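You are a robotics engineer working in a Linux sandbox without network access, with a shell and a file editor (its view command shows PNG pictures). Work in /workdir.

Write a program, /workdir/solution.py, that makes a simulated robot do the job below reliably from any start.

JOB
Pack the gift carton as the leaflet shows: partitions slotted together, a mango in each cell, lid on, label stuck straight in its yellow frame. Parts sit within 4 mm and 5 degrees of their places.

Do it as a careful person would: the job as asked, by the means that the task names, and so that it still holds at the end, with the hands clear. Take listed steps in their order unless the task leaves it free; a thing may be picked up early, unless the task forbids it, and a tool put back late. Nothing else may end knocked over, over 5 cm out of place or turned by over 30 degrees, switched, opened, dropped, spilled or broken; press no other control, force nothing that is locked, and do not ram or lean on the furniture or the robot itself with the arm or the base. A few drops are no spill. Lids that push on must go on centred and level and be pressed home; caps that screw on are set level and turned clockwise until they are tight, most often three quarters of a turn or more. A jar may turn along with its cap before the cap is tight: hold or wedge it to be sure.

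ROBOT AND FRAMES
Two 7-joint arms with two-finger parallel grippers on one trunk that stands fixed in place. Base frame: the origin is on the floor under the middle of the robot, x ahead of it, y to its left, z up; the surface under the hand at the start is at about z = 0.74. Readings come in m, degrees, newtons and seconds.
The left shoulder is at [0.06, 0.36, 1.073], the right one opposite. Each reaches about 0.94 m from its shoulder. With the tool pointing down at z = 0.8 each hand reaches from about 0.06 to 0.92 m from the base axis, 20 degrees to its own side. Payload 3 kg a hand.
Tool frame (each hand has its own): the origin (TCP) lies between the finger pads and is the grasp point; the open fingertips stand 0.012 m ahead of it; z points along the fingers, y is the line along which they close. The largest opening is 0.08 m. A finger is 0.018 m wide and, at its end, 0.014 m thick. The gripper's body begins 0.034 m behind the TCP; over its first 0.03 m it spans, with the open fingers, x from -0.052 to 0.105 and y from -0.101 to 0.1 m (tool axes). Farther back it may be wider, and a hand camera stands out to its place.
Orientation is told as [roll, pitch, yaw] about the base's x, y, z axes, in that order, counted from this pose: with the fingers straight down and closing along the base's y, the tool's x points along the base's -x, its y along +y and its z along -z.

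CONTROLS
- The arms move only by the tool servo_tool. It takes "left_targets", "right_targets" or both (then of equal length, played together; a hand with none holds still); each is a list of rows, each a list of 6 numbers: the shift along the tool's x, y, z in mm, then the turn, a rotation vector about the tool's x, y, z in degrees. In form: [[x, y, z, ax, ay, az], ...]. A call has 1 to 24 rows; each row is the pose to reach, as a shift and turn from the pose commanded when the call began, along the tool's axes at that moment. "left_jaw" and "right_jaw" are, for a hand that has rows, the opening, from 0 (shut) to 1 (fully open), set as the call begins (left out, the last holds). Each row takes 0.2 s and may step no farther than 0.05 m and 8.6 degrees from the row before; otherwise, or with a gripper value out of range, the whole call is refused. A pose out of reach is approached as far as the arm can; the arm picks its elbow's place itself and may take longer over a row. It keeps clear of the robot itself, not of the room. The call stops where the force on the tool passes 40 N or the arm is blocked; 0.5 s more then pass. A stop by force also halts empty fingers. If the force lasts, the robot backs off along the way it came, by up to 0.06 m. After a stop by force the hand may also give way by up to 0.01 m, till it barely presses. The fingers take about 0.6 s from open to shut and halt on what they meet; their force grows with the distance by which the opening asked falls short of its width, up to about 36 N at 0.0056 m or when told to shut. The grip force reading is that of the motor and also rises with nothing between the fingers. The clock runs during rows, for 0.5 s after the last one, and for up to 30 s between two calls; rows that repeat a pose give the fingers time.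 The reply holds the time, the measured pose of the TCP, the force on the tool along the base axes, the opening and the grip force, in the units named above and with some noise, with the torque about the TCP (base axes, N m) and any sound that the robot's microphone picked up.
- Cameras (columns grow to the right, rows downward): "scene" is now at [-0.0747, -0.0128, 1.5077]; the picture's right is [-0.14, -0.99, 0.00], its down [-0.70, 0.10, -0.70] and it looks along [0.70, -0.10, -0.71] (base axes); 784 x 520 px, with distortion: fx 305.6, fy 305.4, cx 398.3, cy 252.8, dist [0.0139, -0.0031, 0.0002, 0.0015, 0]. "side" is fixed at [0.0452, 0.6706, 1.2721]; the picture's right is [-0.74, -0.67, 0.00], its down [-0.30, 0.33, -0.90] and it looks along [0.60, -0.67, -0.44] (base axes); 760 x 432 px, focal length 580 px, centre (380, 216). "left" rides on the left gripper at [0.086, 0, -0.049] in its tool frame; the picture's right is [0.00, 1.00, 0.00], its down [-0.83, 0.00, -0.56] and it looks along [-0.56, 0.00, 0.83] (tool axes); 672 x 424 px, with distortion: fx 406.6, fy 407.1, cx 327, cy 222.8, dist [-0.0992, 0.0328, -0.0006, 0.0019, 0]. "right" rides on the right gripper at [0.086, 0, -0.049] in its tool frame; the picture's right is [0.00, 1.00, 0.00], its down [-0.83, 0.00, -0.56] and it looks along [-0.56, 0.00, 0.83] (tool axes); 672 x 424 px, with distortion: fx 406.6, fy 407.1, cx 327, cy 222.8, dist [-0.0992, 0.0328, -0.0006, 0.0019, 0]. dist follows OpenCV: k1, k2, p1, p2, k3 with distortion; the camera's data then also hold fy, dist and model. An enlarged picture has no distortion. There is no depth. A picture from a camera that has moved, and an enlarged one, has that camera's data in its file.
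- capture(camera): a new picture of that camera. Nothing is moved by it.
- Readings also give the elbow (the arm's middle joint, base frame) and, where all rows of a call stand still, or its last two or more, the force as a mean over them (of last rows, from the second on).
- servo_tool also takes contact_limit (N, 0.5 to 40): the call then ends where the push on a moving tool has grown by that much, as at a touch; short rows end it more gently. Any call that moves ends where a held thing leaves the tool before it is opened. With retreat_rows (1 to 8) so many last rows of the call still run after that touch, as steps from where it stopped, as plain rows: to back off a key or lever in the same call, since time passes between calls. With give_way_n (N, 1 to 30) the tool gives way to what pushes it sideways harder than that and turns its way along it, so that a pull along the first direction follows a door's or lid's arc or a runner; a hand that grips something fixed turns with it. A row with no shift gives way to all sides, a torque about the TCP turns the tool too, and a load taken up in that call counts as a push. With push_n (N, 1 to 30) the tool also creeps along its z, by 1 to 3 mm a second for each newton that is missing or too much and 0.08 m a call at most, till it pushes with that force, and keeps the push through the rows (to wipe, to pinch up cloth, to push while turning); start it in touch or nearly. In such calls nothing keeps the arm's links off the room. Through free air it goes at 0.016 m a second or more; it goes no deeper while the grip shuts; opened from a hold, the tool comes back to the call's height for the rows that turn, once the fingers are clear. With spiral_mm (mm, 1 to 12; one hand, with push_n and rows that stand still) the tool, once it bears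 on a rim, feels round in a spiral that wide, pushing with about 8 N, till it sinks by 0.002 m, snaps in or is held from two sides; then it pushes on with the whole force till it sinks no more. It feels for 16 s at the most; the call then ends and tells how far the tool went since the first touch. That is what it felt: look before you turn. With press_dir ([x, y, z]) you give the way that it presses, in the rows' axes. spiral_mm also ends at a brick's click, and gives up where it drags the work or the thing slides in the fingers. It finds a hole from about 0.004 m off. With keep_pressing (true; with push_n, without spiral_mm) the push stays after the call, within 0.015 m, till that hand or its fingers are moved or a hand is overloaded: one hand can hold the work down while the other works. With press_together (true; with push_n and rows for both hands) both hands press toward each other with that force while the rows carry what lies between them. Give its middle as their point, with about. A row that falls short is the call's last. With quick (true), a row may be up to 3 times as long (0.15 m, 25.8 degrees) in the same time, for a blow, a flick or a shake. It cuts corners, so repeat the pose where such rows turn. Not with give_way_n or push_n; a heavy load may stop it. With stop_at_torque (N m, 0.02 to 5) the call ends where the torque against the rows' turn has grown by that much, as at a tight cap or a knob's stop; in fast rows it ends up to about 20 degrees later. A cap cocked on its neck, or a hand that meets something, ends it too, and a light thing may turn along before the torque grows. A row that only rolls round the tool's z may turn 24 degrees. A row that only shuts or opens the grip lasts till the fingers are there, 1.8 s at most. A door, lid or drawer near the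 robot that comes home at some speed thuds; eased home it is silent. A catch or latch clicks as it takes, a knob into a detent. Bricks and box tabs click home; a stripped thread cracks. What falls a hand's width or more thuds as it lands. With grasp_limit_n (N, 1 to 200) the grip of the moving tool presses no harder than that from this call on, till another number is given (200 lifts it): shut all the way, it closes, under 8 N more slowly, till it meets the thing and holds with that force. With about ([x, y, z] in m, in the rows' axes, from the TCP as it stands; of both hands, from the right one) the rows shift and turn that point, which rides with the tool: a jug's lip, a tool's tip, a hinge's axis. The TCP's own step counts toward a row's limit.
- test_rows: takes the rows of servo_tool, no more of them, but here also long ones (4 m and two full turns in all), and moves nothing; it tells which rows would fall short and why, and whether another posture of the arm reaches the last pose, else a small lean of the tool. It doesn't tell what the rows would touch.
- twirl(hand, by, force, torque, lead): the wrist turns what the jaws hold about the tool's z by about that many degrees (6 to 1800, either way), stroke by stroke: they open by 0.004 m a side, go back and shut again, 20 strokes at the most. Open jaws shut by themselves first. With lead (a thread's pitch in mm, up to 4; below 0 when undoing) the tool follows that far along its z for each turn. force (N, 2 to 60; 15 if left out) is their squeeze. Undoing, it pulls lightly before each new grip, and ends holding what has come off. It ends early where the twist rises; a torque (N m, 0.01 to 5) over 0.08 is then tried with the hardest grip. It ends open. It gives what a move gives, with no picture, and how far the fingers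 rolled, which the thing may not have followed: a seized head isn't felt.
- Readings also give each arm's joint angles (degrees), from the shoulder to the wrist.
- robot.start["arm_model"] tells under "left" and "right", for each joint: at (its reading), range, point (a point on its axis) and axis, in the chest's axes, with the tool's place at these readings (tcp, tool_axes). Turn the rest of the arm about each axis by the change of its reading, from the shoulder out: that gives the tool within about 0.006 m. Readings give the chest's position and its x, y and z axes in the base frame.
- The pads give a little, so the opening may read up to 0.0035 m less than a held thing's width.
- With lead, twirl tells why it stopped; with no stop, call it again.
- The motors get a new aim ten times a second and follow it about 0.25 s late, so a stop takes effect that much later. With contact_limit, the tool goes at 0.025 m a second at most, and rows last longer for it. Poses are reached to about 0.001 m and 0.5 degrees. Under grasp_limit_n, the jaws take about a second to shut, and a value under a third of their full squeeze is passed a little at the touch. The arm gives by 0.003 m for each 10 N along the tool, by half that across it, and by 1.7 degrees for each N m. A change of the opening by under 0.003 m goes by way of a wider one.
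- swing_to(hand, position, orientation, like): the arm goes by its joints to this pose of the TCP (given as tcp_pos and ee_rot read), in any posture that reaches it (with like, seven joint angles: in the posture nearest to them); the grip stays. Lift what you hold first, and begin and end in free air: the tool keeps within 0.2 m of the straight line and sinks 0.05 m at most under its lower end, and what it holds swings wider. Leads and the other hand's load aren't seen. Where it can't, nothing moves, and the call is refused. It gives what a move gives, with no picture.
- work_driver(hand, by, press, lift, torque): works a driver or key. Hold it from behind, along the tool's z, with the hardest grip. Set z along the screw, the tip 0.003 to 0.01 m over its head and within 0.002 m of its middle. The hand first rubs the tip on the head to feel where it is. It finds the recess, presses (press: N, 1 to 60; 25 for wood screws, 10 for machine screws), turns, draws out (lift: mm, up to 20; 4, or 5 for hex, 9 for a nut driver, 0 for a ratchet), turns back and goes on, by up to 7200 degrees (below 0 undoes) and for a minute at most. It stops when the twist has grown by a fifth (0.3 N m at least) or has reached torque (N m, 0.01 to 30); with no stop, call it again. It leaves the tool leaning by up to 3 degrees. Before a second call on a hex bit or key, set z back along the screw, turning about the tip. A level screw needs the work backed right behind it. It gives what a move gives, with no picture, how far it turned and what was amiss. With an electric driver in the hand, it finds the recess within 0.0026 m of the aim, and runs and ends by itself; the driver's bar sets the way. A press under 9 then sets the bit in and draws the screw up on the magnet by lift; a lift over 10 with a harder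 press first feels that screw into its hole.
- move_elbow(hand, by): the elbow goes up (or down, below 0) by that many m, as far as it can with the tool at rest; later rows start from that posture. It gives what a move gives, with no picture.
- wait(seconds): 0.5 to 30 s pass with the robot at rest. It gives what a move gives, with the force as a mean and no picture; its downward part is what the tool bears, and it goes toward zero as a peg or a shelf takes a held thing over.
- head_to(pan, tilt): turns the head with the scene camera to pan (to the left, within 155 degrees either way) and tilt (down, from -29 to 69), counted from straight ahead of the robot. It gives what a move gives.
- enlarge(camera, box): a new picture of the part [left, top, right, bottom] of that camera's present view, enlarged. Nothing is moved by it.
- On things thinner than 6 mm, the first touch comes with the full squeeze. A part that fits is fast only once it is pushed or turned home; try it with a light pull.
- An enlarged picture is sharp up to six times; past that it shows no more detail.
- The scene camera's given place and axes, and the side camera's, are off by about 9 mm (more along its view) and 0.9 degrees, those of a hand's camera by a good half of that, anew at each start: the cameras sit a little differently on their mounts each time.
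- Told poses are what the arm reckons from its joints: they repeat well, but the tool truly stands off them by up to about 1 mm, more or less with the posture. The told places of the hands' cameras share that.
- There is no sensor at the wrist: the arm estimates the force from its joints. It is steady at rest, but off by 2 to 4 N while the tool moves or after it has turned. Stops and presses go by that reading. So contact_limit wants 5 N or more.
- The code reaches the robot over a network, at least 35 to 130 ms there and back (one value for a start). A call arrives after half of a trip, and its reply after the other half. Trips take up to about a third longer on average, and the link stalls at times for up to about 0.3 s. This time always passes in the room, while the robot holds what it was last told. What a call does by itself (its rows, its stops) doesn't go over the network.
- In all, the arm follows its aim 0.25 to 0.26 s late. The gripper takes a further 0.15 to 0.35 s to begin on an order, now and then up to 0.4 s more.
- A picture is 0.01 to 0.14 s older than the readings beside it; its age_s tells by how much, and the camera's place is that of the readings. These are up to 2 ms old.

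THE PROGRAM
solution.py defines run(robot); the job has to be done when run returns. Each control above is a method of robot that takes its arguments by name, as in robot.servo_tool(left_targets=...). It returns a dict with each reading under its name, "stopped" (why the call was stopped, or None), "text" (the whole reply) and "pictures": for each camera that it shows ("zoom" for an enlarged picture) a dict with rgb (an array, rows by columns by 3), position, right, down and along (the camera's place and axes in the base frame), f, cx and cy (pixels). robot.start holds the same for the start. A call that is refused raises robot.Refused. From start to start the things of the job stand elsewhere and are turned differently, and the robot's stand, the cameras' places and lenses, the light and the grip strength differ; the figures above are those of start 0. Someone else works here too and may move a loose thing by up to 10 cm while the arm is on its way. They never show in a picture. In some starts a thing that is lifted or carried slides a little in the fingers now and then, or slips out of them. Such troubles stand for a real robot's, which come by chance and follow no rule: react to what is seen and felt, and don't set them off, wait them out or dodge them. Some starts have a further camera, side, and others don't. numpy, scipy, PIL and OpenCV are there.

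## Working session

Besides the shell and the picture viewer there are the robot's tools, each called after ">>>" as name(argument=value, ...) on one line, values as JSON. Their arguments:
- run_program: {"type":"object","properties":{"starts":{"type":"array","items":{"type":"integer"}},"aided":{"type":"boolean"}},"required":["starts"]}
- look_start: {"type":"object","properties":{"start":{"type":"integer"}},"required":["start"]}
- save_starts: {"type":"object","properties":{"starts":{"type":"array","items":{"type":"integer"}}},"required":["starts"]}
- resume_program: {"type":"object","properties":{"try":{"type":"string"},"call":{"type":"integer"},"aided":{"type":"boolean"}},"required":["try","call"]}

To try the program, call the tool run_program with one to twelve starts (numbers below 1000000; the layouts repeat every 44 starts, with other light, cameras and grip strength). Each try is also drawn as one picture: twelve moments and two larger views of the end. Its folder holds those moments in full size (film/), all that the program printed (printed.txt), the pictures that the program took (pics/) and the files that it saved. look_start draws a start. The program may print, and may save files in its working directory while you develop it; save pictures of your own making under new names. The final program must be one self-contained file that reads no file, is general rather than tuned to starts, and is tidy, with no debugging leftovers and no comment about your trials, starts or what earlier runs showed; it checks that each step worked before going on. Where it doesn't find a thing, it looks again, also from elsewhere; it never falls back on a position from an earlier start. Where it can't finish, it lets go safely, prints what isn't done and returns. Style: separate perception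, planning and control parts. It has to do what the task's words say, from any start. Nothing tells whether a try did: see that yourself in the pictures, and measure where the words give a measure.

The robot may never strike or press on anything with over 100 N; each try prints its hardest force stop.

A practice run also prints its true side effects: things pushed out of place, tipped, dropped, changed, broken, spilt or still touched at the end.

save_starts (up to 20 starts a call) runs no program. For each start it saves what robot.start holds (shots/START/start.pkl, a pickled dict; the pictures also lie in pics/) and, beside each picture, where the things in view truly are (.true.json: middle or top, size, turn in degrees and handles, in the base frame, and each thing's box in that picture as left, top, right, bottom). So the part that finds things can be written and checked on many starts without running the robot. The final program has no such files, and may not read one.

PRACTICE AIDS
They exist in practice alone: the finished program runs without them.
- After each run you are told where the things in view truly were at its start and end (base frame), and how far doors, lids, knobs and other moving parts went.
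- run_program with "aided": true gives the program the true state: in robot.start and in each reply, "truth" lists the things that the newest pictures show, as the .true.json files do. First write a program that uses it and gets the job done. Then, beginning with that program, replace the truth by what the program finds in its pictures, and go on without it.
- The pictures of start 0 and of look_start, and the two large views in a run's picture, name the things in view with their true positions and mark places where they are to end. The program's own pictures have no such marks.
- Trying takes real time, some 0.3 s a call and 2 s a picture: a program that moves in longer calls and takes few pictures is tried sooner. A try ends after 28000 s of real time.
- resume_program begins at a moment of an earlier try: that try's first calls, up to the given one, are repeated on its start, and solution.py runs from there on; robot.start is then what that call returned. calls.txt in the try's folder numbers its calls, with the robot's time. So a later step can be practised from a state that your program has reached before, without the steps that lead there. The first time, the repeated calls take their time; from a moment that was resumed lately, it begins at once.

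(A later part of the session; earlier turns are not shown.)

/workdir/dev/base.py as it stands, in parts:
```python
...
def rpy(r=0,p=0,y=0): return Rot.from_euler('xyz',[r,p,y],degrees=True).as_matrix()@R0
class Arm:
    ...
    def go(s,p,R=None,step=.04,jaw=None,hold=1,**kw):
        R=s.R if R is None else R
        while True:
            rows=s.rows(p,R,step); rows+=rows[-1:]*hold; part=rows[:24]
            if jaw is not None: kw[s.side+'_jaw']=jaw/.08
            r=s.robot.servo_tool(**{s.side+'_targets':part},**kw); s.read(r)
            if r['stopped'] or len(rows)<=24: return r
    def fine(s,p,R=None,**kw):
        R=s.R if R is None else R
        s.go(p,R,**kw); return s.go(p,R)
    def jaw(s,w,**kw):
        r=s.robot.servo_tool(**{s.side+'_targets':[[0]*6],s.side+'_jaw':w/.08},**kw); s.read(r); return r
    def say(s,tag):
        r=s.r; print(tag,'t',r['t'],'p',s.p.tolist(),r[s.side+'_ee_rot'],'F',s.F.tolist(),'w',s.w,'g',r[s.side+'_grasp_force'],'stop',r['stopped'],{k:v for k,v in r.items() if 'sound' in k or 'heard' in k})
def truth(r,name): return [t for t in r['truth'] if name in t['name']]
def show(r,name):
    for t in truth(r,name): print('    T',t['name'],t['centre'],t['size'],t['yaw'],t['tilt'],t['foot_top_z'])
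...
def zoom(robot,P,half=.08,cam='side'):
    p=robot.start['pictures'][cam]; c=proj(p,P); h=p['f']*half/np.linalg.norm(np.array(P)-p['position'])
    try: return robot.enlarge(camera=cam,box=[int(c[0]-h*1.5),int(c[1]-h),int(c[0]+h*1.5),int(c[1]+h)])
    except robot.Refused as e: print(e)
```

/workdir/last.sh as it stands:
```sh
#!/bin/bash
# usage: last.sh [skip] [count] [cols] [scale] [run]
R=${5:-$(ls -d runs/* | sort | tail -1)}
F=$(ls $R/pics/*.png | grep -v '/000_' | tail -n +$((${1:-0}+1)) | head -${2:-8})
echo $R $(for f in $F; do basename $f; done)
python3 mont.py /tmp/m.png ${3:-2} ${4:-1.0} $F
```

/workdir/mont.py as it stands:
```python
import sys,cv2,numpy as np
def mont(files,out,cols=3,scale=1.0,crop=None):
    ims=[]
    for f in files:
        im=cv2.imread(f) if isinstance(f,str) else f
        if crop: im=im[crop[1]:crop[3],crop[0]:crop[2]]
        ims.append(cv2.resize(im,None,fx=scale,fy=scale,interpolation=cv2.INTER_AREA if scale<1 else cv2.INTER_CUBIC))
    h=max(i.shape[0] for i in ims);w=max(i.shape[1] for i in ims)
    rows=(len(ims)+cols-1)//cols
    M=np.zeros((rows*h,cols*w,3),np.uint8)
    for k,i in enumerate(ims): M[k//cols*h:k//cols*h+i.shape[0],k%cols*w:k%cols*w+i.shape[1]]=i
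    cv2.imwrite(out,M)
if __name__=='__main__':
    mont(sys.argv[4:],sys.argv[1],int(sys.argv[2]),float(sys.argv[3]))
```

View /tmp/m.png

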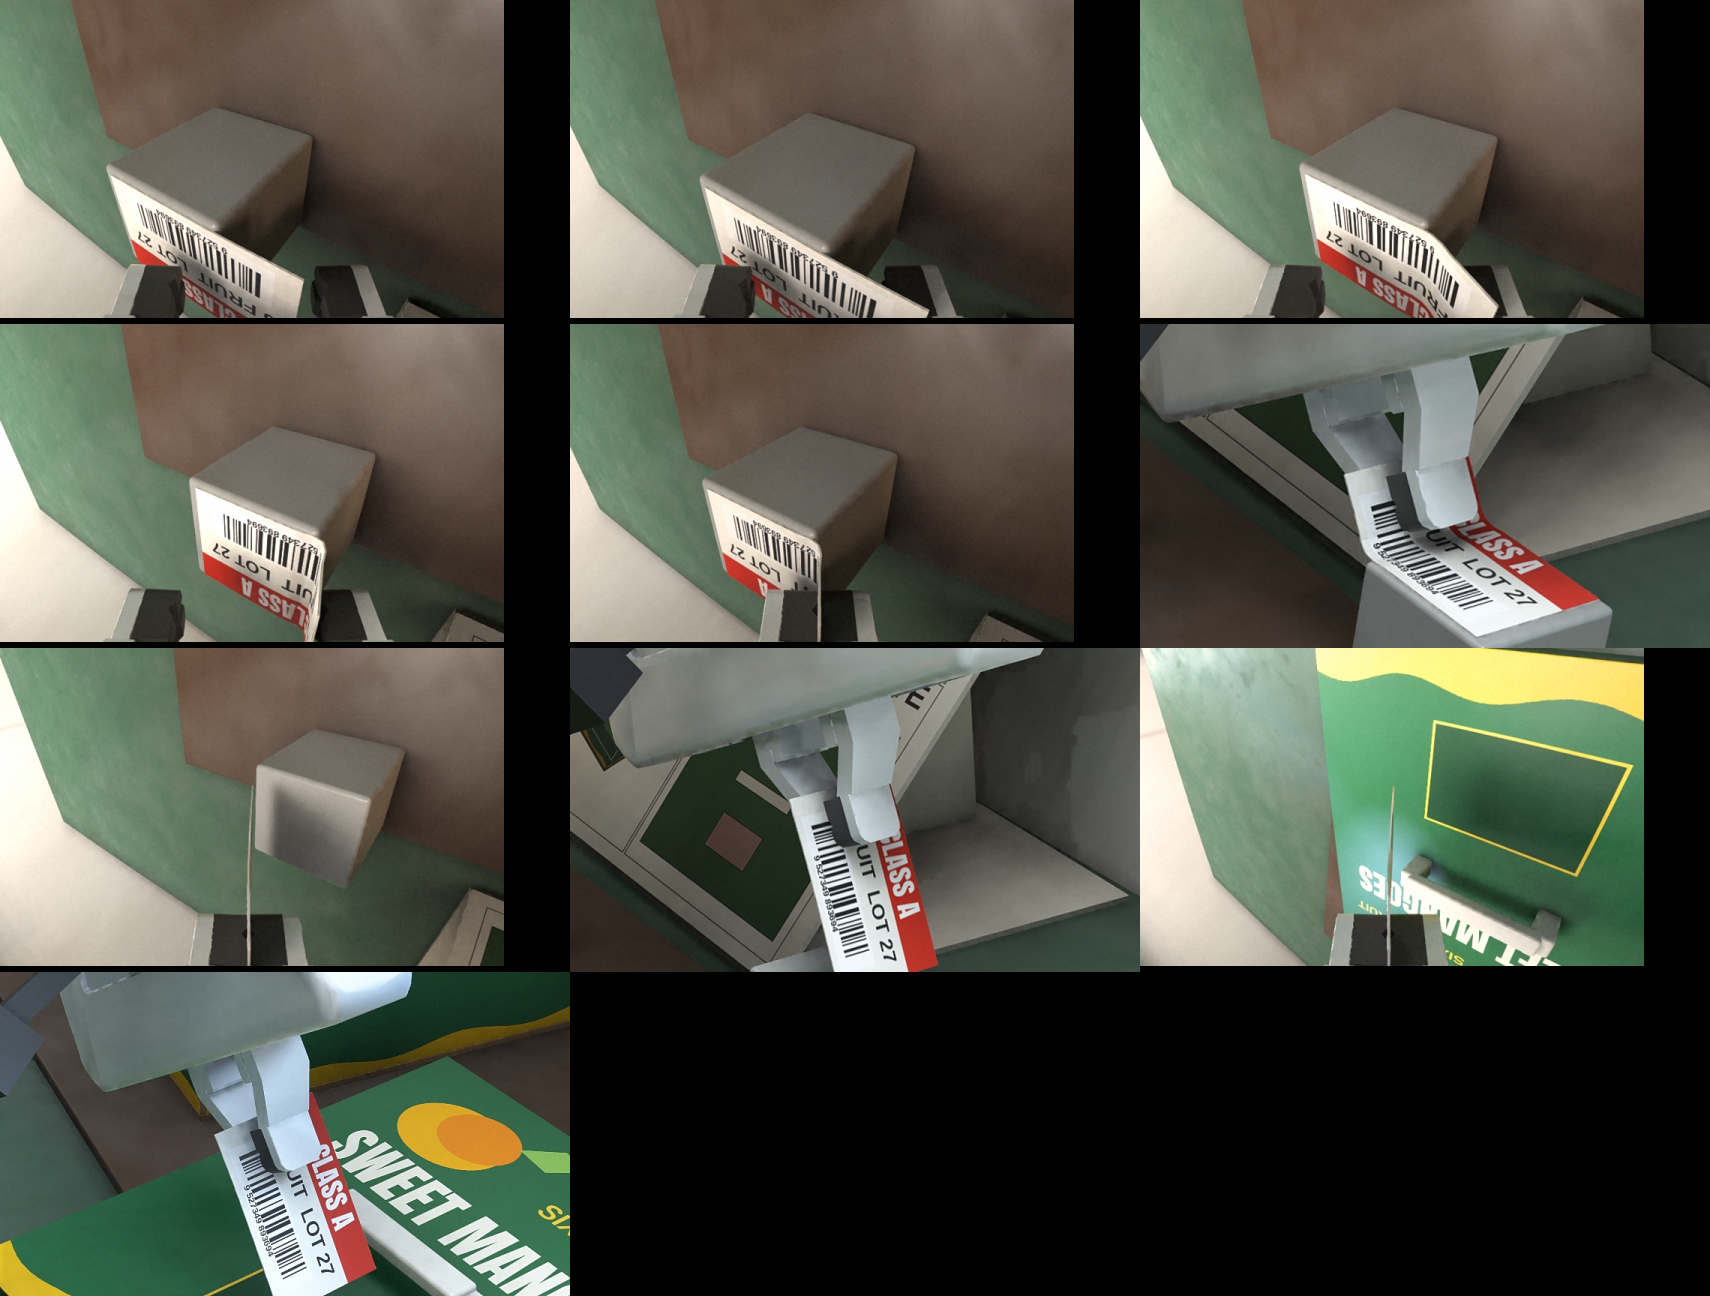

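```bash
cd /workdir; cat > dev/e1.py <<'E'
def run(robot):
    A=Arm(robot,'right')
    ya=12; u=np.array([math.cos(math.radians(ya)),math.sin(math.radians(ya)),0]); v=np.array([-u[1],u[0],0]); Z=np.array([0,0,1.])
    fr=np.array([.533,-.363,0])-.062*u; fr[2]=.777; print(fr)
    R=rpy(-25,0,ya); t=R[:,2]; n=-R[:,1]
    e=fr-.035*v
    def tcp(ang,r): return e+r*(math.cos(math.radians(ang))*v+math.sin(math.radians(ang))*Z)-.012*t
    r=A.fine(tcp(67,.048)+.006*Z,R,step=.02); A.say('over'); show(r,'label'); robot.capture(camera='right')
    r=A.go(tcp(67,.048),R,step=.002); show(r,'label')
    for ang,rr in ((55,.0478),(40,.0472),(25,.0464),(11.5,.0453)):
        r=A.go(tcp(ang,rr),R,step=.003,hold=0); show(r,'label')
        if ang in (40,11.5): robot.capture(camera='right')
    A.say('down'); zoom(robot,fr,.06)
    r=A.jaw(.008); show(r,'label'); robot.capture(camera='right')
    r=A.go(A.p+.008*Z,R,step=.003); r=A.jaw(.02); show(r,'label'); robot.capture(camera='right')
    r=A.go(A.p+.025*v+.003*Z,R,step=.003); show(r,'label'); robot.capture(camera='right')
    r=A.go(A.p+.02*v+.02*Z,R,step=.01); show(r,'label'); robot.capture(camera='right')
    zoom(robot,fr,.06)
E
cat dev/base.py dev/e1.py > solution.py
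```

```text
(no output)
```

>>> resume_program(try="009_start13", call=24, aided=true)

```text
start 13: the program crashed; ended at 38 s after 10 calls; force stops 0; side effects: carton label is still touched; picture: runs/010_start13/film.png
truly, at the start (base frame, m): two-slot partition middle [0.645, 0.105, 0.774], turned 0.0 degrees; one-slot partition middle [0.645, 0.14, 0.774], turned 0.0 degrees; one-slot partition middle [0.645, 0.175, 0.774], turned 0.0 degrees; gift mango middle [0.535, 0.245, 0.773], turned 2.0 degrees; gift mango middle [0.536, 0.344, 0.773], turned 175.0 degrees; gift mango middle [0.65, 0.252, 0.772], turned -4.0 degrees; gift mango middle [0.653, 0.335, 0.773], turned 1.0 degrees; gift mango middle [0.771, 0.255, 0.773], turned -178.0 degrees; gift mango middle [0.77, 0.336, 0.773], turned -4.0 degrees; carton lid middle [0.533, -0.363, 0.774], turned -78.0 degrees; class label middle [0.797, -0.36, 0.808], turned -90.0 degrees; gift carton middle [0.645, -0.06, 0.779], turned -90.0 degrees; gift carton board middle [0.645, -0.06, 0.774], turned -90.0 degrees; gift carton leaflet middle [0.943, -0.087, 0.873], turned -91.0 degrees; folded orange t-shirt middle [0.643, 0.558, 0.769], turned -89.0 degrees; folded orange t-shirt middle [0.637, 0.563, 0.75], turned -91.0 degrees
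truly, at the end (base frame, m): two-slot partition middle [0.645, 0.105, 0.774], turned 0.0 degrees; one-slot partition middle [0.645, 0.14, 0.774], turned 0.0 degrees; one-slot partition middle [0.645, 0.175, 0.774], turned 0.0 degrees; gift mango middle [0.535, 0.245, 0.773], turned 2.0 degrees; gift mango middle [0.536, 0.344, 0.773], turned 175.0 degrees; gift mango middle [0.65, 0.252, 0.772], turned -4.0 degrees; gift mango middle [0.653, 0.335, 0.773], turned 1.0 degrees; gift mango middle [0.771, 0.255, 0.773], turned -178.0 degrees; gift mango middle [0.77, 0.336, 0.773], turned -4.0 degrees; carton lid middle [0.533, -0.363, 0.774], turned -78.0 degrees; class label middle [0.474, -0.385, 0.792], turned -77.0 degrees; gift carton board middle [0.645, -0.06, 0.774], turned -90.0 degrees; gift carton middle [0.645, -0.06, 0.779], turned -90.0 degrees; folded orange t-shirt middle [0.643, 0.558, 0.769], turned -89.0 degrees; folded orange t-shirt middle [0.637, 0.563, 0.75], turned -91.0 degrees
[ 0.47235485 -0.37589052  0.777     ]
over t 30.6 p [0.475, -0.3865, 0.8382] [-25.1, -0.1, 12.0] F [1.6, -1.2, -1.3] w 0.0004 g 27.4 stop None {}
    T class label [0.477, -0.397, 0.815] [0.07, 0.044, 0.0] -76.0 67 [0.782, 0.847]
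    T class label [0.477, -0.398, 0.809] [0.07, 0.044, 0.0] -77.0 64 [0.777, 0.84]
    T class label [0.475, -0.393, 0.807] [0.07, 0.044, 0.0] -76.0 57 [0.777, 0.837]
    T class label [0.475, -0.388, 0.802] [0.07, 0.044, 0.0] -77.0 45 [0.777, 0.828]
    T class label [0.473, -0.386, 0.797] [0.07, 0.044, 0.0] -77.0 32 [0.777, 0.817]
    T class label [0.474, -0.385, 0.792] [0.07, 0.044, 0.0] -77.0 14 [0.777, 0.806]
down t 38.1 p [0.4694, -0.3616, 0.7971] [-24.9, 0.0, 12.3] F [2.2, -1.0, -0.5] w 0.0004 g 28.2 stop None {}
Traceback (most recent call last):
  File "solution.py", line 52, in run
    A.say('down'); zoom(robot,fr,.06)
                   ~~~~^^^^^^^^^^^^^^
  File "solution.py", line 37, in zoom
    p=robot.start['pictures'][cam]; c=proj(p,P); h=p['f']*half/np.linalg.norm(np.array(P)-p['position'])
      ~~~~~~~~~~~~~~~~~~~~~~~^^^^^
KeyError: 'side'
```

```bash
cd /workdir; ./last.sh 0 12 3 0.75
```

```text
runs/010_start13 033_right.png 038_right.png 041_right.png
```

View /tmp/m.png

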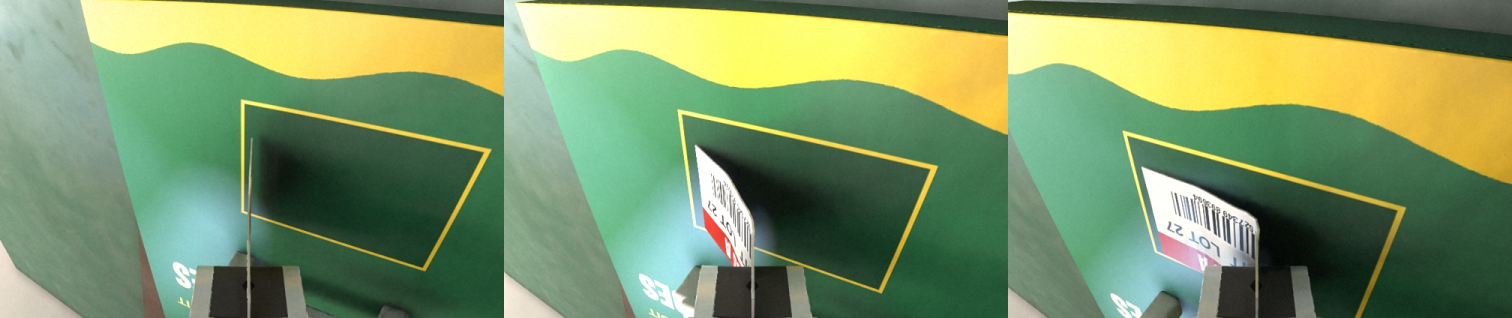

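```bash
cd /workdir; tail -3 runs/010_start13/calls.txt; sed -i "s/    p=robot.start\['pictures'\]\[cam\]; /    if cam not in robot.start['pictures']: robot.start['pictures'][cam]=robot.capture(camera=cam)['pictures'][cam]\n    p=robot.start['pictures'][cam]; /" dev/base.py; cat > dev/e1.py <<'E'
def run(robot):
    A=Arm(robot,'right')
    ya=12; u=np.array([math.cos(math.radians(ya)),math.sin(math.radians(ya)),0]); v=np.array([-u[1],u[0],0]); Z=np.array([0,0,1.])
    fr=np.array([.533,-.363,0])-.062*u; fr[2]=.777
    R=rpy(-25,0,ya); t=R[:,2]; n=-R[:,1]
    r=A.jaw(.008); show(r,'label'); robot.capture(camera='right')
    r=A.go(A.p+.006*Z,R,step=.003,hold=0); r=A.jaw(.02); show(r,'label'); robot.capture(camera='right')
    r=A.go(A.p+.012*v,R,step=.003,hold=0); show(r,'label'); robot.capture(camera='right')
    r=A.go(A.p+.012*v+.004*Z,R,step=.003,hold=0); show(r,'label'); robot.capture(camera='right')
    r=A.go(A.p+.02*v+.02*Z,R,step=.01); show(r,'label'); robot.capture(camera='right')
    zoom(robot,fr,.06)
E
cat dev/base.py dev/e1.py > solution.py
```

```text
32 36.7 s servo_tool
33 38.1 s servo_tool
34 38.1 s capture
```

>>> resume_program(try="010_start13", call=34, aided=true)

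```text
start 13: the program ran to its end; ended at 47 s after 13 calls; force stops 0; side effects: carton label is still touched; picture: runs/011_start13/film.png
truly, at the start (base frame, m): two-slot partition middle [0.645, 0.105, 0.774], turned 0.0 degrees; one-slot partition middle [0.645, 0.14, 0.774], turned 0.0 degrees; one-slot partition middle [0.645, 0.175, 0.774], turned 0.0 degrees; gift mango middle [0.535, 0.245, 0.773], turned 2.0 degrees; gift mango middle [0.536, 0.344, 0.773], turned 175.0 degrees; gift mango middle [0.65, 0.252, 0.772], turned -4.0 degrees; gift mango middle [0.653, 0.335, 0.773], turned 1.0 degrees; gift mango middle [0.771, 0.255, 0.773], turned -178.0 degrees; gift mango middle [0.77, 0.336, 0.773], turned -4.0 degrees; carton lid middle [0.533, -0.363, 0.774], turned -78.0 degrees; class label middle [0.797, -0.36, 0.808], turned -90.0 degrees; gift carton middle [0.645, -0.06, 0.779], turned -90.0 degrees; gift carton board middle [0.645, -0.06, 0.774], turned -90.0 degrees; gift carton leaflet middle [0.943, -0.087, 0.873], turned -91.0 degrees; folded orange t-shirt middle [0.643, 0.558, 0.769], turned -89.0 degrees; folded orange t-shirt middle [0.637, 0.563, 0.75], turned -91.0 degrees
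truly, at the end (base frame, m): two-slot partition middle [0.645, 0.105, 0.774], turned 0.0 degrees; one-slot partition middle [0.645, 0.14, 0.774], turned 0.0 degrees; one-slot partition middle [0.645, 0.175, 0.774], turned 0.0 degrees; gift mango middle [0.535, 0.245, 0.773], turned 2.0 degrees; gift mango middle [0.536, 0.344, 0.773], turned 175.0 degrees; gift mango middle [0.65, 0.252, 0.772], turned -4.0 degrees; gift mango middle [0.653, 0.335, 0.773], turned 1.0 degrees; gift mango middle [0.771, 0.255, 0.773], turned -178.0 degrees; gift mango middle [0.77, 0.336, 0.773], turned -4.0 degrees; carton lid middle [0.518, -0.313, 0.781], turned -93.0 degrees; class label middle [0.456, -0.327, 0.809], turned -105.0 degrees; gift carton board middle [0.645, -0.06, 0.774], turned -90.0 degrees; gift carton middle [0.645, -0.06, 0.779], turned -90.0 degrees; folded orange t-shirt middle [0.643, 0.558, 0.769], turned -89.0 degrees; folded orange t-shirt middle [0.637, 0.563, 0.75], turned -91.0 degrees
    T class label [0.473, -0.383, 0.791] [0.07, 0.044, 0.0] -77.0 22 [0.777, 0.804]
    T class label [0.472, -0.378, 0.792] [0.07, 0.044, 0.0] -78.0 36 [0.777, 0.807]
    T class label [0.469, -0.366, 0.792] [0.07, 0.044, 0.0] -80.0 35 [0.777, 0.807]
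    T class label [0.464, -0.354, 0.794] [0.07, 0.044, 0.0] -83.0 41 [0.777, 0.812]
    T class label [0.456, -0.327, 0.809] [0.07, 0.044, 0.0] -105.0 80 [0.786, 0.832]
```

```bash
cd /workdir; ./last.sh 0 12 3 0.75
```

```text
runs/011_start13 043_right.png 045_right.png 049_right.png 051_right.png 053_right.png 056_right.png 057_side.png 058_zoom.png
```

View /tmp/m.png

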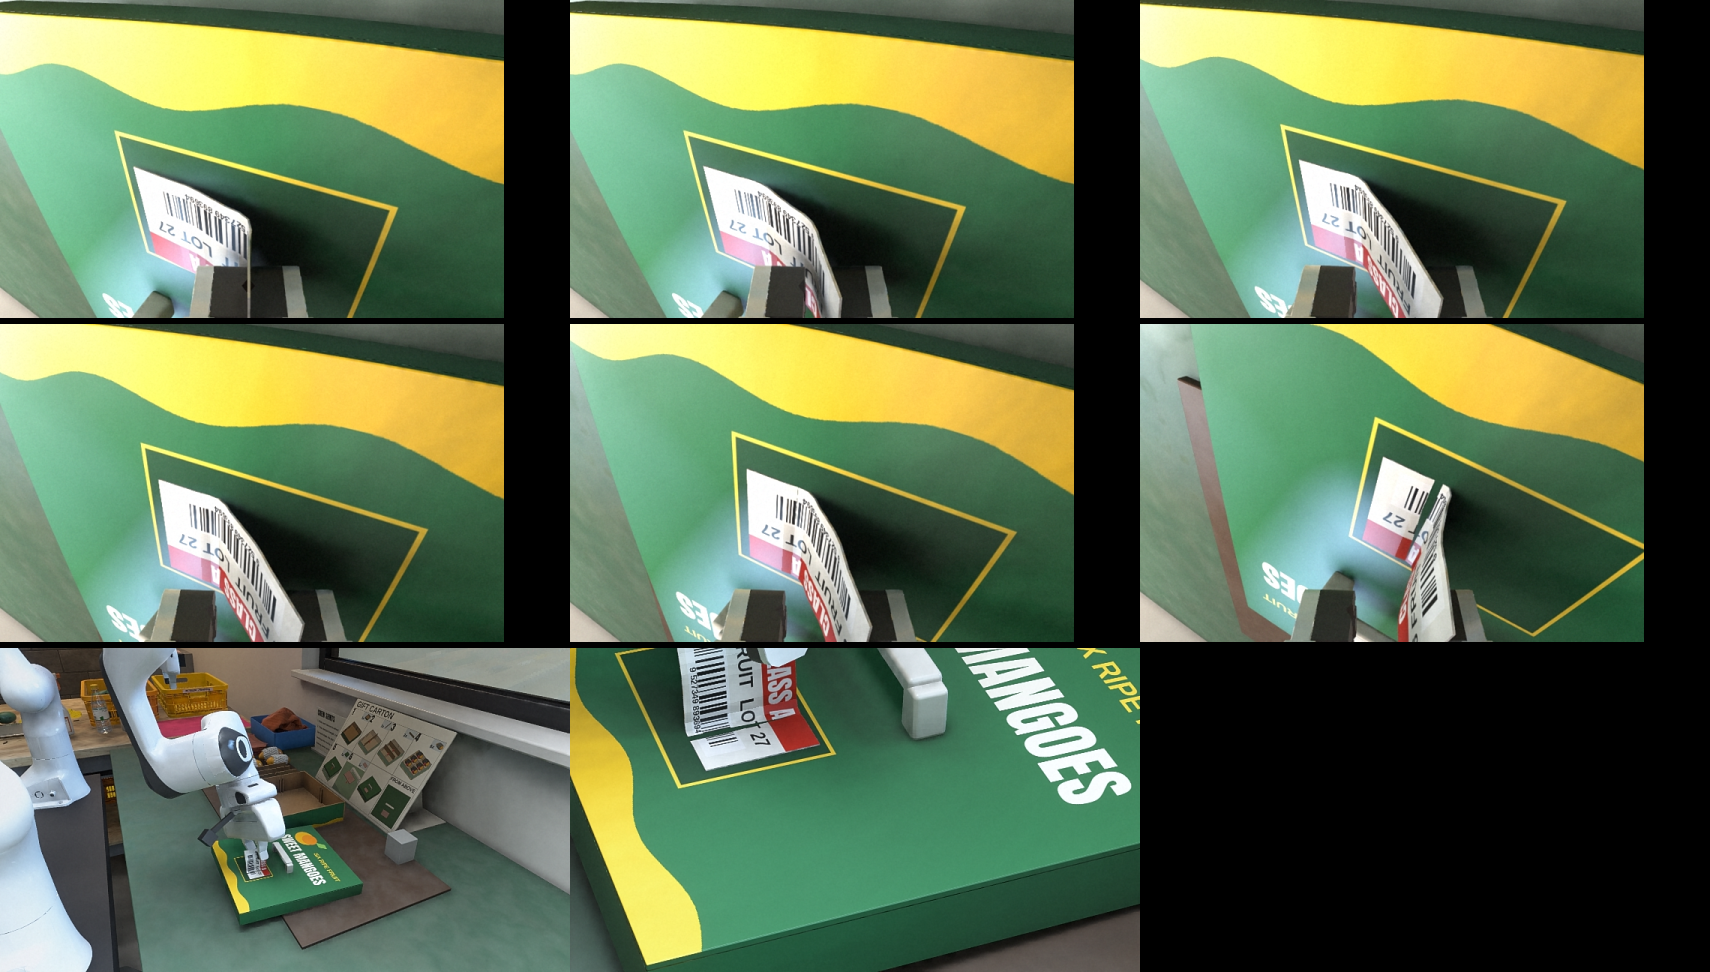

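```bash
cd /workdir; cat > dev/e1.py <<'E'
Z=np.array([0,0,1.])
def run(robot):
    L=Arm(robot,'left'); A=Arm(robot,'right')
    c=np.array(truth(robot.start,'gift carton')[0]['centre']); c[2]=0
    A.go([.45,-.5,1.05])
    for k,(dy,off,tx,yaw) in enumerate(((.165,0,0,0),(.2,.022,.0415,-90),(.235,.022,-.0415,-90))):
        g=c+[-off,dy,.792]; R=rpy(0,0,0)
        L.go(g+.05*Z,R,jaw=.018); L.fine(g,R,step=.01); L.say('at')
        r=L.jaw(0); L.say('closed')
        r=L.go(g+.08*Z,R,step=.015); 
        R=rpy(0,0,yaw); q=c+[tx,off,.795]
        L.go(q+.075*Z,R); r=L.fine(q+.063*Z,R); L.say('over'); print(truth(r,'partition')[k]); robot.capture(camera='left')
        r=L.go(q-.004*Z,R,step=.005,contact_limit=6); L.say('in'); print(truth(r,'partition')[k])
        r=L.jaw(.015); r=L.go(L.p+.07*Z,R,step=.02); print(truth(r,'partition')[k]); print(r['text'][-200:] if 'click' in r['text'] else '')
    robot.capture(camera='left')
    for k,(cx,cy,h) in enumerate(((-.083,.058,.807),(0,.058,.79),(-.083,-.058,.78))):
        m=truth(robot.start,'mango')[k]; g=np.array(m['centre']); g[2]=.779; R=rpy(0,0,(m['yaw']+90)%180-90)
        L.go(g+.09*Z,R,jaw=.075); L.go(g,R,step=.02); r=L.jaw(0,grasp_limit_n=15); L.say('mango'); 
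        L.go(g+.1*Z,R,step=.02); R=rpy(0,0,-90); q=c+[cx,cy,h]
        r=L.fine(c+[cx,cy,.86],R); print(truth(r,'mango')[k]); robot.capture(camera='left')
        r=L.go(q,R,step=.005,contact_limit=6); L.say('down'); print(truth(r,'mango')[k]); robot.capture(camera='left'); zoom(robot,q,.07)
        r=L.jaw(L.w+.008); r=L.go(L.p+.08*Z,R,step=.02); print(truth(r,'mango')[k]); print(truth(r,'gift carton')[0])
    robot.capture(camera='left')
    L.go([.45,.5,1.05],rpy())
    lid=truth(r,'lid')[0]; print(lid)
E
cat dev/base.py dev/e1.py > solution.py
```

```text
(no output)
```

>>> run_program(starts=[13], aided=true)

```text
start 13: the program ran to its end; ended at 120 s after 76 calls; force stops 1, the hardest at 40 N; side effects: none; picture: runs/012_start13/film.png
truly, at the start (base frame, m): two-slot partition middle [0.645, 0.105, 0.774], turned 0.0 degrees; one-slot partition middle [0.645, 0.14, 0.774], turned 0.0 degrees; one-slot partition middle [0.645, 0.175, 0.774], turned 0.0 degrees; gift mango middle [0.535, 0.245, 0.773], turned 2.0 degrees; gift mango middle [0.536, 0.344, 0.773], turned 175.0 degrees; gift mango middle [0.65, 0.252, 0.772], turned -4.0 degrees; gift mango middle [0.653, 0.335, 0.773], turned 1.0 degrees; gift mango middle [0.771, 0.255, 0.773], turned -178.0 degrees; gift mango middle [0.77, 0.336, 0.773], turned -4.0 degrees; carton lid middle [0.533, -0.363, 0.774], turned -78.0 degrees; class label middle [0.797, -0.36, 0.808], turned -90.0 degrees; gift carton middle [0.645, -0.06, 0.779], turned -90.0 degrees; gift carton board middle [0.645, -0.06, 0.774], turned -90.0 degrees; gift carton leaflet middle [0.943, -0.087, 0.873], turned -91.0 degrees; folded orange t-shirt middle [0.643, 0.558, 0.769], turned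 -89.0 degrees; folded orange t-shirt middle [0.637, 0.563, 0.75], turned -91.0 degrees
truly, at the end (base frame, m): two-slot partition middle [0.645, 0.238, 0.822], turned 119.0 degrees; one-slot partition middle [0.624, 0.274, 0.831], turned 27.0 degrees; one-slot partition middle [0.664, 0.203, 0.814], turned 27.0 degrees; gift mango middle [0.63, 0.127, 0.791], turned 35.0 degrees; gift mango middle [0.592, 0.195, 0.811], turned -160.0 degrees; gift mango middle [0.651, 0.253, 0.771], turned -6.0 degrees; gift mango middle [0.653, 0.335, 0.773], turned 1.0 degrees; gift mango middle [0.771, 0.254, 0.773], turned -180.0 degrees; gift mango middle [0.77, 0.336, 0.773], turned -4.0 degrees; carton lid middle [0.533, -0.363, 0.774], turned -78.0 degrees; class label middle [0.797, -0.36, 0.808], turned -90.0 degrees; folded orange t-shirt middle [0.643, 0.558, 0.769], turned -89.0 degrees; folded orange t-shirt middle [0.637, 0.563, 0.75], turned -91.0 degrees; gift carton middle [0.645, 0.239, 0.824], turned 27.0 degrees
1, -90.4] F [0.5, 0.5, -0.5] w 0.0521 g 14.3 stop stopped in row 10 (left hand): the force on the tool changed by as much as was asked; the commanded pose now lies on the row's line, as far along as the tool got {}
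{'name': 'gift mango', 'centre': [0.563, -0.001, 0.816], 'size': [0.098, 0.055, 0.052], 'yaw': -91.0, 'tilt': 16, 'foot_top_z': [0.783, 0.849]}
{'name': 'gift mango', 'centre': [0.562, 0.0, 0.777], 'size': [0.098, 0.055, 0.052], 'yaw': -91.0, 'tilt': 16, 'foot_top_z': [0.743, 0.81]}
{'name': 'gift carton', 'centre': [0.646, -0.059, 0.779], 'size': [0.237, 0.252, 0.062], 'yaw': -90.0, 'tilt': 0, 'foot_top_z': [0.748, 0.81]}
mango t 86.3 p [0.5367, 0.3443, 0.7789] [0.2, -0.2, -5.0] F [1.3, -0.7, -2.2] w 0.0521 g 13.4 stop None {}
{'name': 'gift mango', 'centre': [0.646, 0.006, 0.855], 'size': [0.098, 0.055, 0.052], 'yaw': 89.0, 'tilt': 20, 'foot_top_z': [0.817, 0.893]}
down t 95.8 p [0.6448, -0.0026, 0.798] [-0.2, -0.1, -90.1] F [-0.2, 1.8, 0.1] w 0.05 g 13.5 stop stopped in row 15 (left hand): the force on the tool changed by as much as was asked; the commanded pose now lies on the row's line, as far along as the tool got {}
{'name': 'gift mango', 'centre': [0.646, 0.005, 0.792], 'size': [0.098, 0.055, 0.052], 'yaw': 89.0, 'tilt': 20, 'foot_top_z': [0.754, 0.83]}
{'name': 'gift mango', 'centre': [0.645, 0.008, 0.853], 'size': [0.098, 0.055, 0.052], 'yaw': 89.0, 'tilt': 16, 'foot_top_z': [0.819, 0.888]}
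{'name': 'gift carton', 'centre': [0.646, -0.058, 0.854], 'size': [0.237, 0.252, 0.062], 'yaw': -90.0, 'tilt': 2, 'foot_top_z': [0.819, 0.888]}
mango t 104.0 p [0.6579, 0.2497, 0.8449] [0.8, -1.7, -3.8] F [-0.5, -0.7, 1.4] w 0.046 g 11.9 stop None {}
{'name': 'gift mango', 'centre': [0.651, 0.253, 0.771], 'size': [0.098, 0.055, 0.052], 'yaw': -6.0, 'tilt': 6, 'foot_top_z': [0.74, 0.801]}
down t 112.8 p [0.5622, -0.1174, 0.7795] [0.0, -0.1, -89.9] F [2.4, -2.1, -1.1] w 0.0 g 0.0 stop None {}
{'name': 'gift mango', 'centre': [0.651, 0.253, 0.771], 'size': [0.098, 0.055, 0.052], 'yaw': -6.0, 'tilt': 6, 'foot_top_z': [0.74, 0.801]}
{'name': 'gift mango', 'centre': [0.651, 0.253, 0.771], 'size': [0.098, 0.055, 0.052], 'yaw': -6.0, 'tilt': 6, 'foot_top_z': [0.74, 0.801]}
{'name': 'gift carton board', 'centre': [0.645, -0.06, 0.774], 'size': [0.9, 0.36, 0.068], 'yaw': -90.0, 'tilt': 0, 'foot_top_z': [0.74, 0.808]}
{'name': 'carton lid', 'centre': [0.533, -0.363, 0.774], 'size': [0.246, 0.261, 0.053], 'yaw': -78.0, 'tilt': 0, 'foot_top_z': [0.748, 0.801]}
```

```bash
cd /workdir; cut -c1-190 $(ls -d runs/* | sort | tail -1)/printed.txt | head -24; ./last.sh 0 15 4 0.62
```

```text
at t 8.2 p [0.6448, 0.1053, 0.7922] [0.0, -0.3, -0.2] F [1.3, -1.8, 1.1] w 0.0176 g 0.0 stop None {}
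closed t 9.4 p [0.6447, 0.105, 0.7923] [-0.1, -0.3, -0.2] F [1.0, -2.6, 0.7] w 0.0025 g 32.2 stop None {}
over t 15.0 p [0.6448, -0.0596, 0.8588] [-0.4, -0.2, -0.1] F [-0.2, 0.8, 0.3] w 0.0025 g 32.2 stop None {}
{'name': 'two-slot partition', 'centre': [0.645, -0.059, 0.841], 'size': [0.244, 0.003, 0.052], 'yaw': 0.0, 'tilt': 0, 'foot_top_z': [0.814, 0.867]}
in t 18.5 p [0.6449, -0.0599, 0.7962] [0.1, -0.3, -0.1] F [1.7, -1.4, 0.4] w 0.0025 g 31.6 stop stopped in row 15 (left hand): the force on the tool changed by as much as was asked; the comm
{'name': 'two-slot partition', 'centre': [0.645, -0.059, 0.778], 'size': [0.244, 0.003, 0.052], 'yaw': 0.0, 'tilt': 0, 'foot_top_z': [0.752, 0.804]}
{'name': 'two-slot partition', 'centre': [0.645, -0.059, 0.778], 'size': [0.244, 0.003, 0.052], 'yaw': 0.0, 'tilt': 0, 'foot_top_z': [0.752, 0.804]}

at t 26.1 p [0.6229, 0.14, 0.7917] [0.2, 0.0, 0.3] F [0.2, -1.8, -0.8] w 0.0176 g 0.1 stop None {}
closed t 27.3 p [0.6229, 0.1398, 0.7918] [0.2, 0.0, 0.1] F [-0.3, -1.6, 0.0] w 0.0025 g 32.6 stop None {}
over t 34.2 p [0.6868, -0.0383, 0.858] [0.1, -0.1, -89.8] F [0.1, -0.5, 1.6] w 0.0025 g 32.1 stop None {}
{'name': 'one-slot partition', 'centre': [0.688, -0.059, 0.84], 'size': [0.229, 0.003, 0.052], 'yaw': -90.0, 'tilt': 0, 'foot_top_z': [0.814, 0.866]}
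in t 37.8 p [0.6865, -0.0374, 0.7959] [0.0, -0.1, -89.8] F [0.6, -0.1, 1.7] w 0.0025 g 32.8 stop stopped in row 15 (left hand): the force on the tool changed by as much as was asked; the com
{'name': 'one-slot partition', 'centre': [0.687, -0.058, 0.778], 'size': [0.229, 0.003, 0.052], 'yaw': -90.0, 'tilt': 0, 'foot_top_z': [0.752, 0.804]}
{'name': 'one-slot partition', 'centre': [0.688, -0.058, 0.778], 'size': [0.229, 0.003, 0.052], 'yaw': -90.0, 'tilt': 0, 'foot_top_z': [0.752, 0.804]}

at t 46.5 p [0.6227, 0.1754, 0.7914] [0.0, 0.0, -0.3] F [1.1, -2.0, -2.5] w 0.0176 g 0.0 stop None {}
closed t 47.6 p [0.6228, 0.1752, 0.7914] [0.0, 0.0, -0.2] F [1.5, -2.6, -2.0] w 0.0025 g 31.9 stop None {}
over t 54.6 p [0.6039, -0.0371, 0.8583] [0.1, 0.0, -90.3] F [-0.7, 0.4, 0.1] w 0.0025 g 31.9 stop None {}
{'name': 'one-slot partition', 'centre': [0.605, -0.058, 0.841], 'size': [0.229, 0.003, 0.052], 'yaw': -90.0, 'tilt': 0, 'foot_top_z': [0.815, 0.867]}
in t 58.2 p [0.604, -0.0385, 0.7955] [0.1, 0.1, -89.8] F [0.6, -0.6, 0.4] w 0.0025 g 32.0 stop stopped in row 15 (left hand): the force on the tool changed by as much as was asked; the comma
{'name': 'one-slot partition', 'centre': [0.605, -0.06, 0.778], 'size': [0.229, 0.003, 0.052], 'yaw': -90.0, 'tilt': 0, 'foot_top_z': [0.752, 0.804]}
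{'name': 'one-slot partition', 'centre': [0.605, -0.06, 0.778], 'size': [0.229, 0.003, 0.052], 'yaw': -90.0, 'tilt': 0, 'foot_top_z': [0.752, 0.804]}

runs/012_start13 012_left.png 027_left.png 043_left.png 048_left.png 057_left.png 059_left.png 060_zoom.png 072_left.png 074_left.png 075_zoom.png 086_left.png 089_left.png 090_zoom.png 093_left.png
```

View /tmp/m.png

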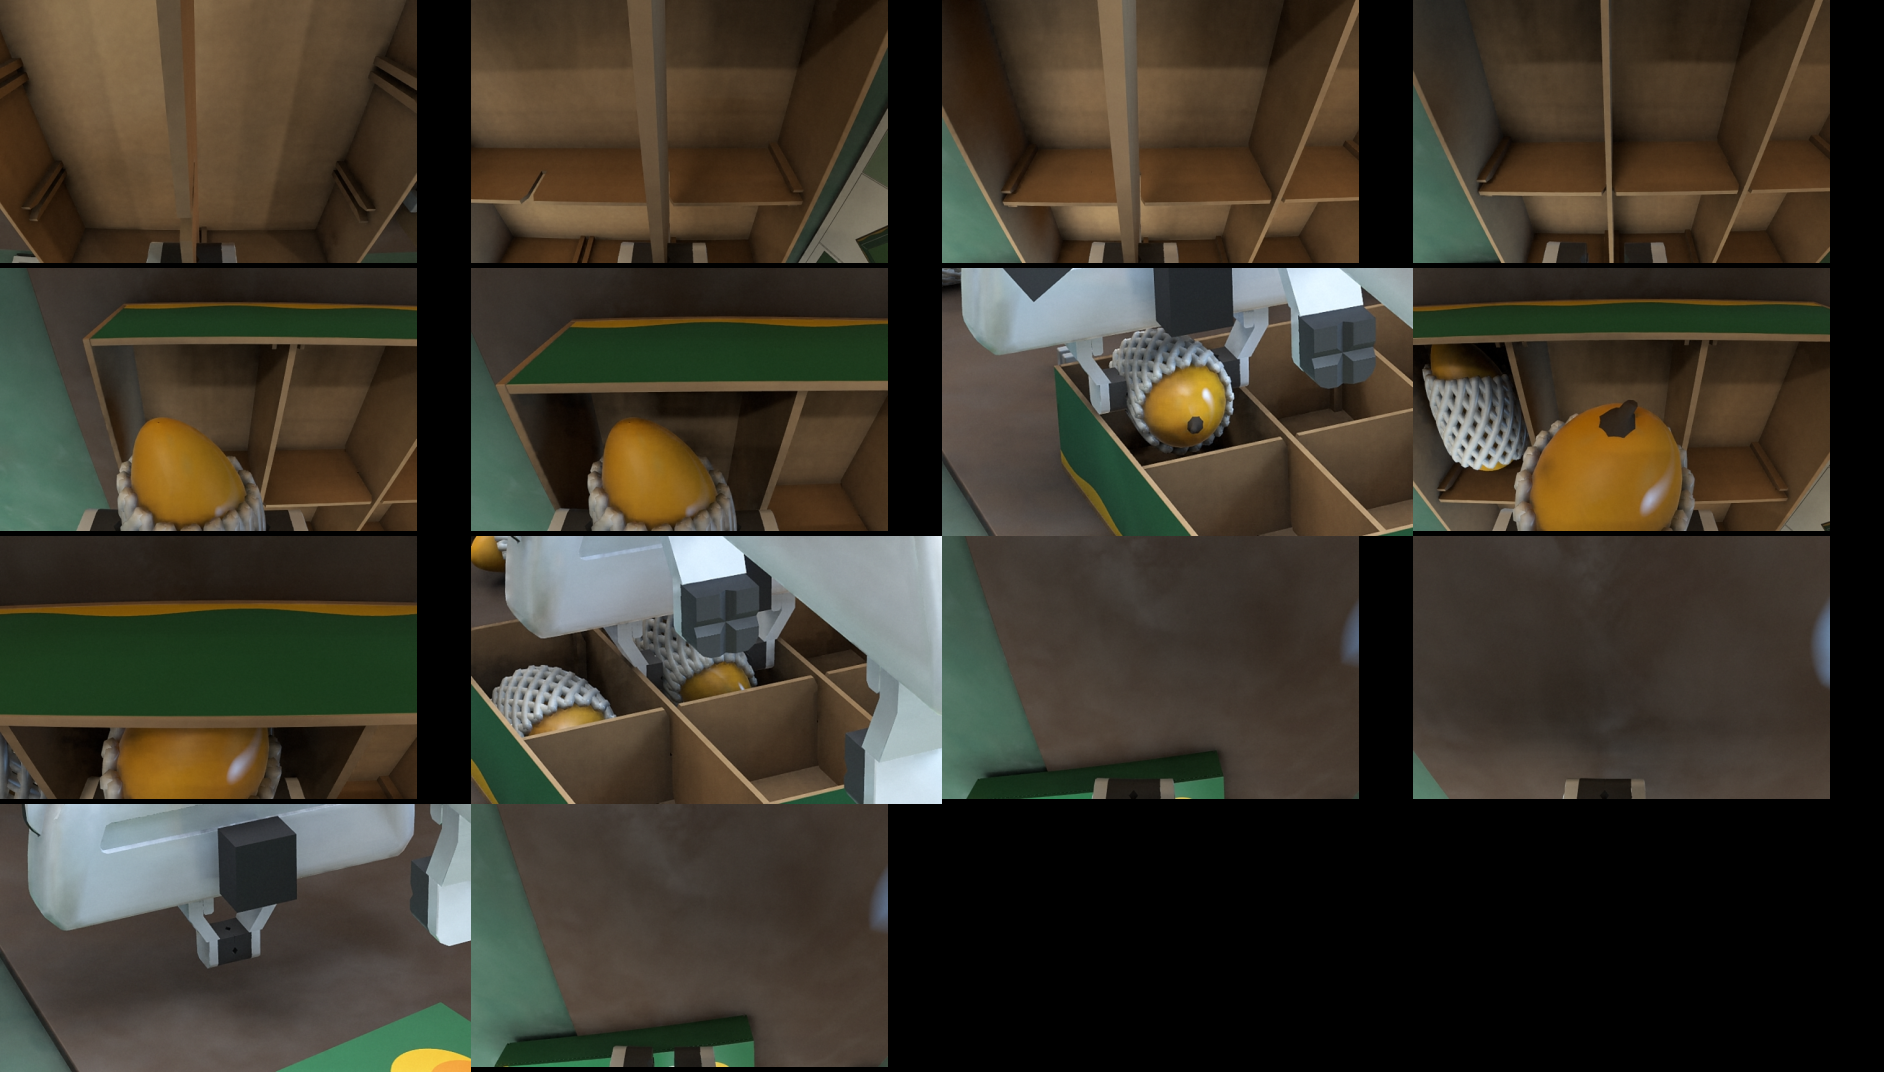

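```bash
cd /workdir; cat > dev/e1.py <<'E'
Z=np.array([0,0,1.])
def run(robot):
    L=Arm(robot,'left'); A=Arm(robot,'right')
    c=np.array(truth(robot.start,'gift carton')[0]['centre']); c[2]=0
    A.go([.45,-.5,1.05])
    for k,(dy,off,tx,yaw) in enumerate(((.165,.058,0,0),(.2,.048,.0415,-90),(.235,.048,-.0415,-90))):
        g=c+[-off,dy,.792]; R=rpy(0,0,0)
        L.go(g+.05*Z,R,jaw=.018); L.fine(g,R,step=.01)
        r=L.jaw(0)
        r=L.go(g+.08*Z,R,step=.015); robot.capture(camera='left')
        R=rpy(0,0,yaw); q=c+([tx,off,.796] if k else [-off,0,.796])
        L.go(q+.075*Z,R); r=L.fine(q+.061*Z,R); robot.capture(camera='left')
        r=L.go(q-.004*Z,R,step=.005,contact_limit=6)
        r=L.jaw(.015); r=L.go(L.p+.07*Z,R,step=.02); print(list(truth(r,'partition')[k].values())[1:])
    for k,(cx,cy,h) in enumerate(((-.083,.058,.8235),(0,.058,.8175),(-.083,-.058,.8235),(0,-.058,.8175),(.083,.058,.8235))):
        m=truth(robot.start,'mango')[k]; g=np.array(m['centre']); g[2]=(.781,.783,.781,.783,.785)[k]; R=rpy(0,0,(m['yaw']+90)%180-90)
        L.go(g+.09*Z,R,jaw=.075); L.go(g,R,step=.02); r=L.jaw(0,grasp_limit_n=20); print('w',L.w); 
        L.go(g+.1*Z,R,step=.02); R=rpy(0,0,-90); q=c+[cx,cy,h]
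        r=L.go(c+[cx,cy,.86],R); 
        r=L.go(q,R,step=.01);  print(L.p,L.w,list(truth(r,'mango')[k].values())[1:])
        r=L.jaw(L.w+.008); r=L.go(L.p+.08*Z,R,step=.02); print('   ',list(truth(r,'mango')[k].values())[1:])
    L.go([.45,.5,1.05],rpy())
    lid=truth(r,'lid')[0]; R=rpy(0,0,lid['yaw']+90); g=np.array(lid['centre']); g[2]=.795
    A.go(g+.1*Z,R,jaw=.04); robot.capture(camera='right'); A.fine(g,R,step=.02); r=A.jaw(0); A.say('lid'); robot.capture(camera='right')
    r=A.go(g+.09*Z,R,step=.02); show(r,'lid'); robot.capture(camera='right')
    R=rpy(); A.go(c+.885*Z,R); r=A.fine(c+.861*Z,R); show(r,'lid'); show(r,'gift carton')
    r=A.go(c+.826*Z,R,step=.005,contact_limit=8); A.say('in'); show(r,'lid'); r=A.jaw(.04); r=A.go(c+.95*Z,R); show(r,'lid')
    lab=np.array(truth(r,'label')[0]['centre'])
    o=lab+[0,.010,0]
    R=rpy(-35,0,0); t=R[:,2]; n=-R[:,1]
    def tcp(ey,ez,w): return o+np.array([0,ey,ez])/1000+.006*t+w/2*n
    w=.040
    A.go(tcp(32,100,w),R,jaw=w)
    A.fine(tcp(32,-3,w),R,step=.02); A.say('at')
E
cat dev/base.py dev/e1.py > solution.py
```

```text
(no output)
```

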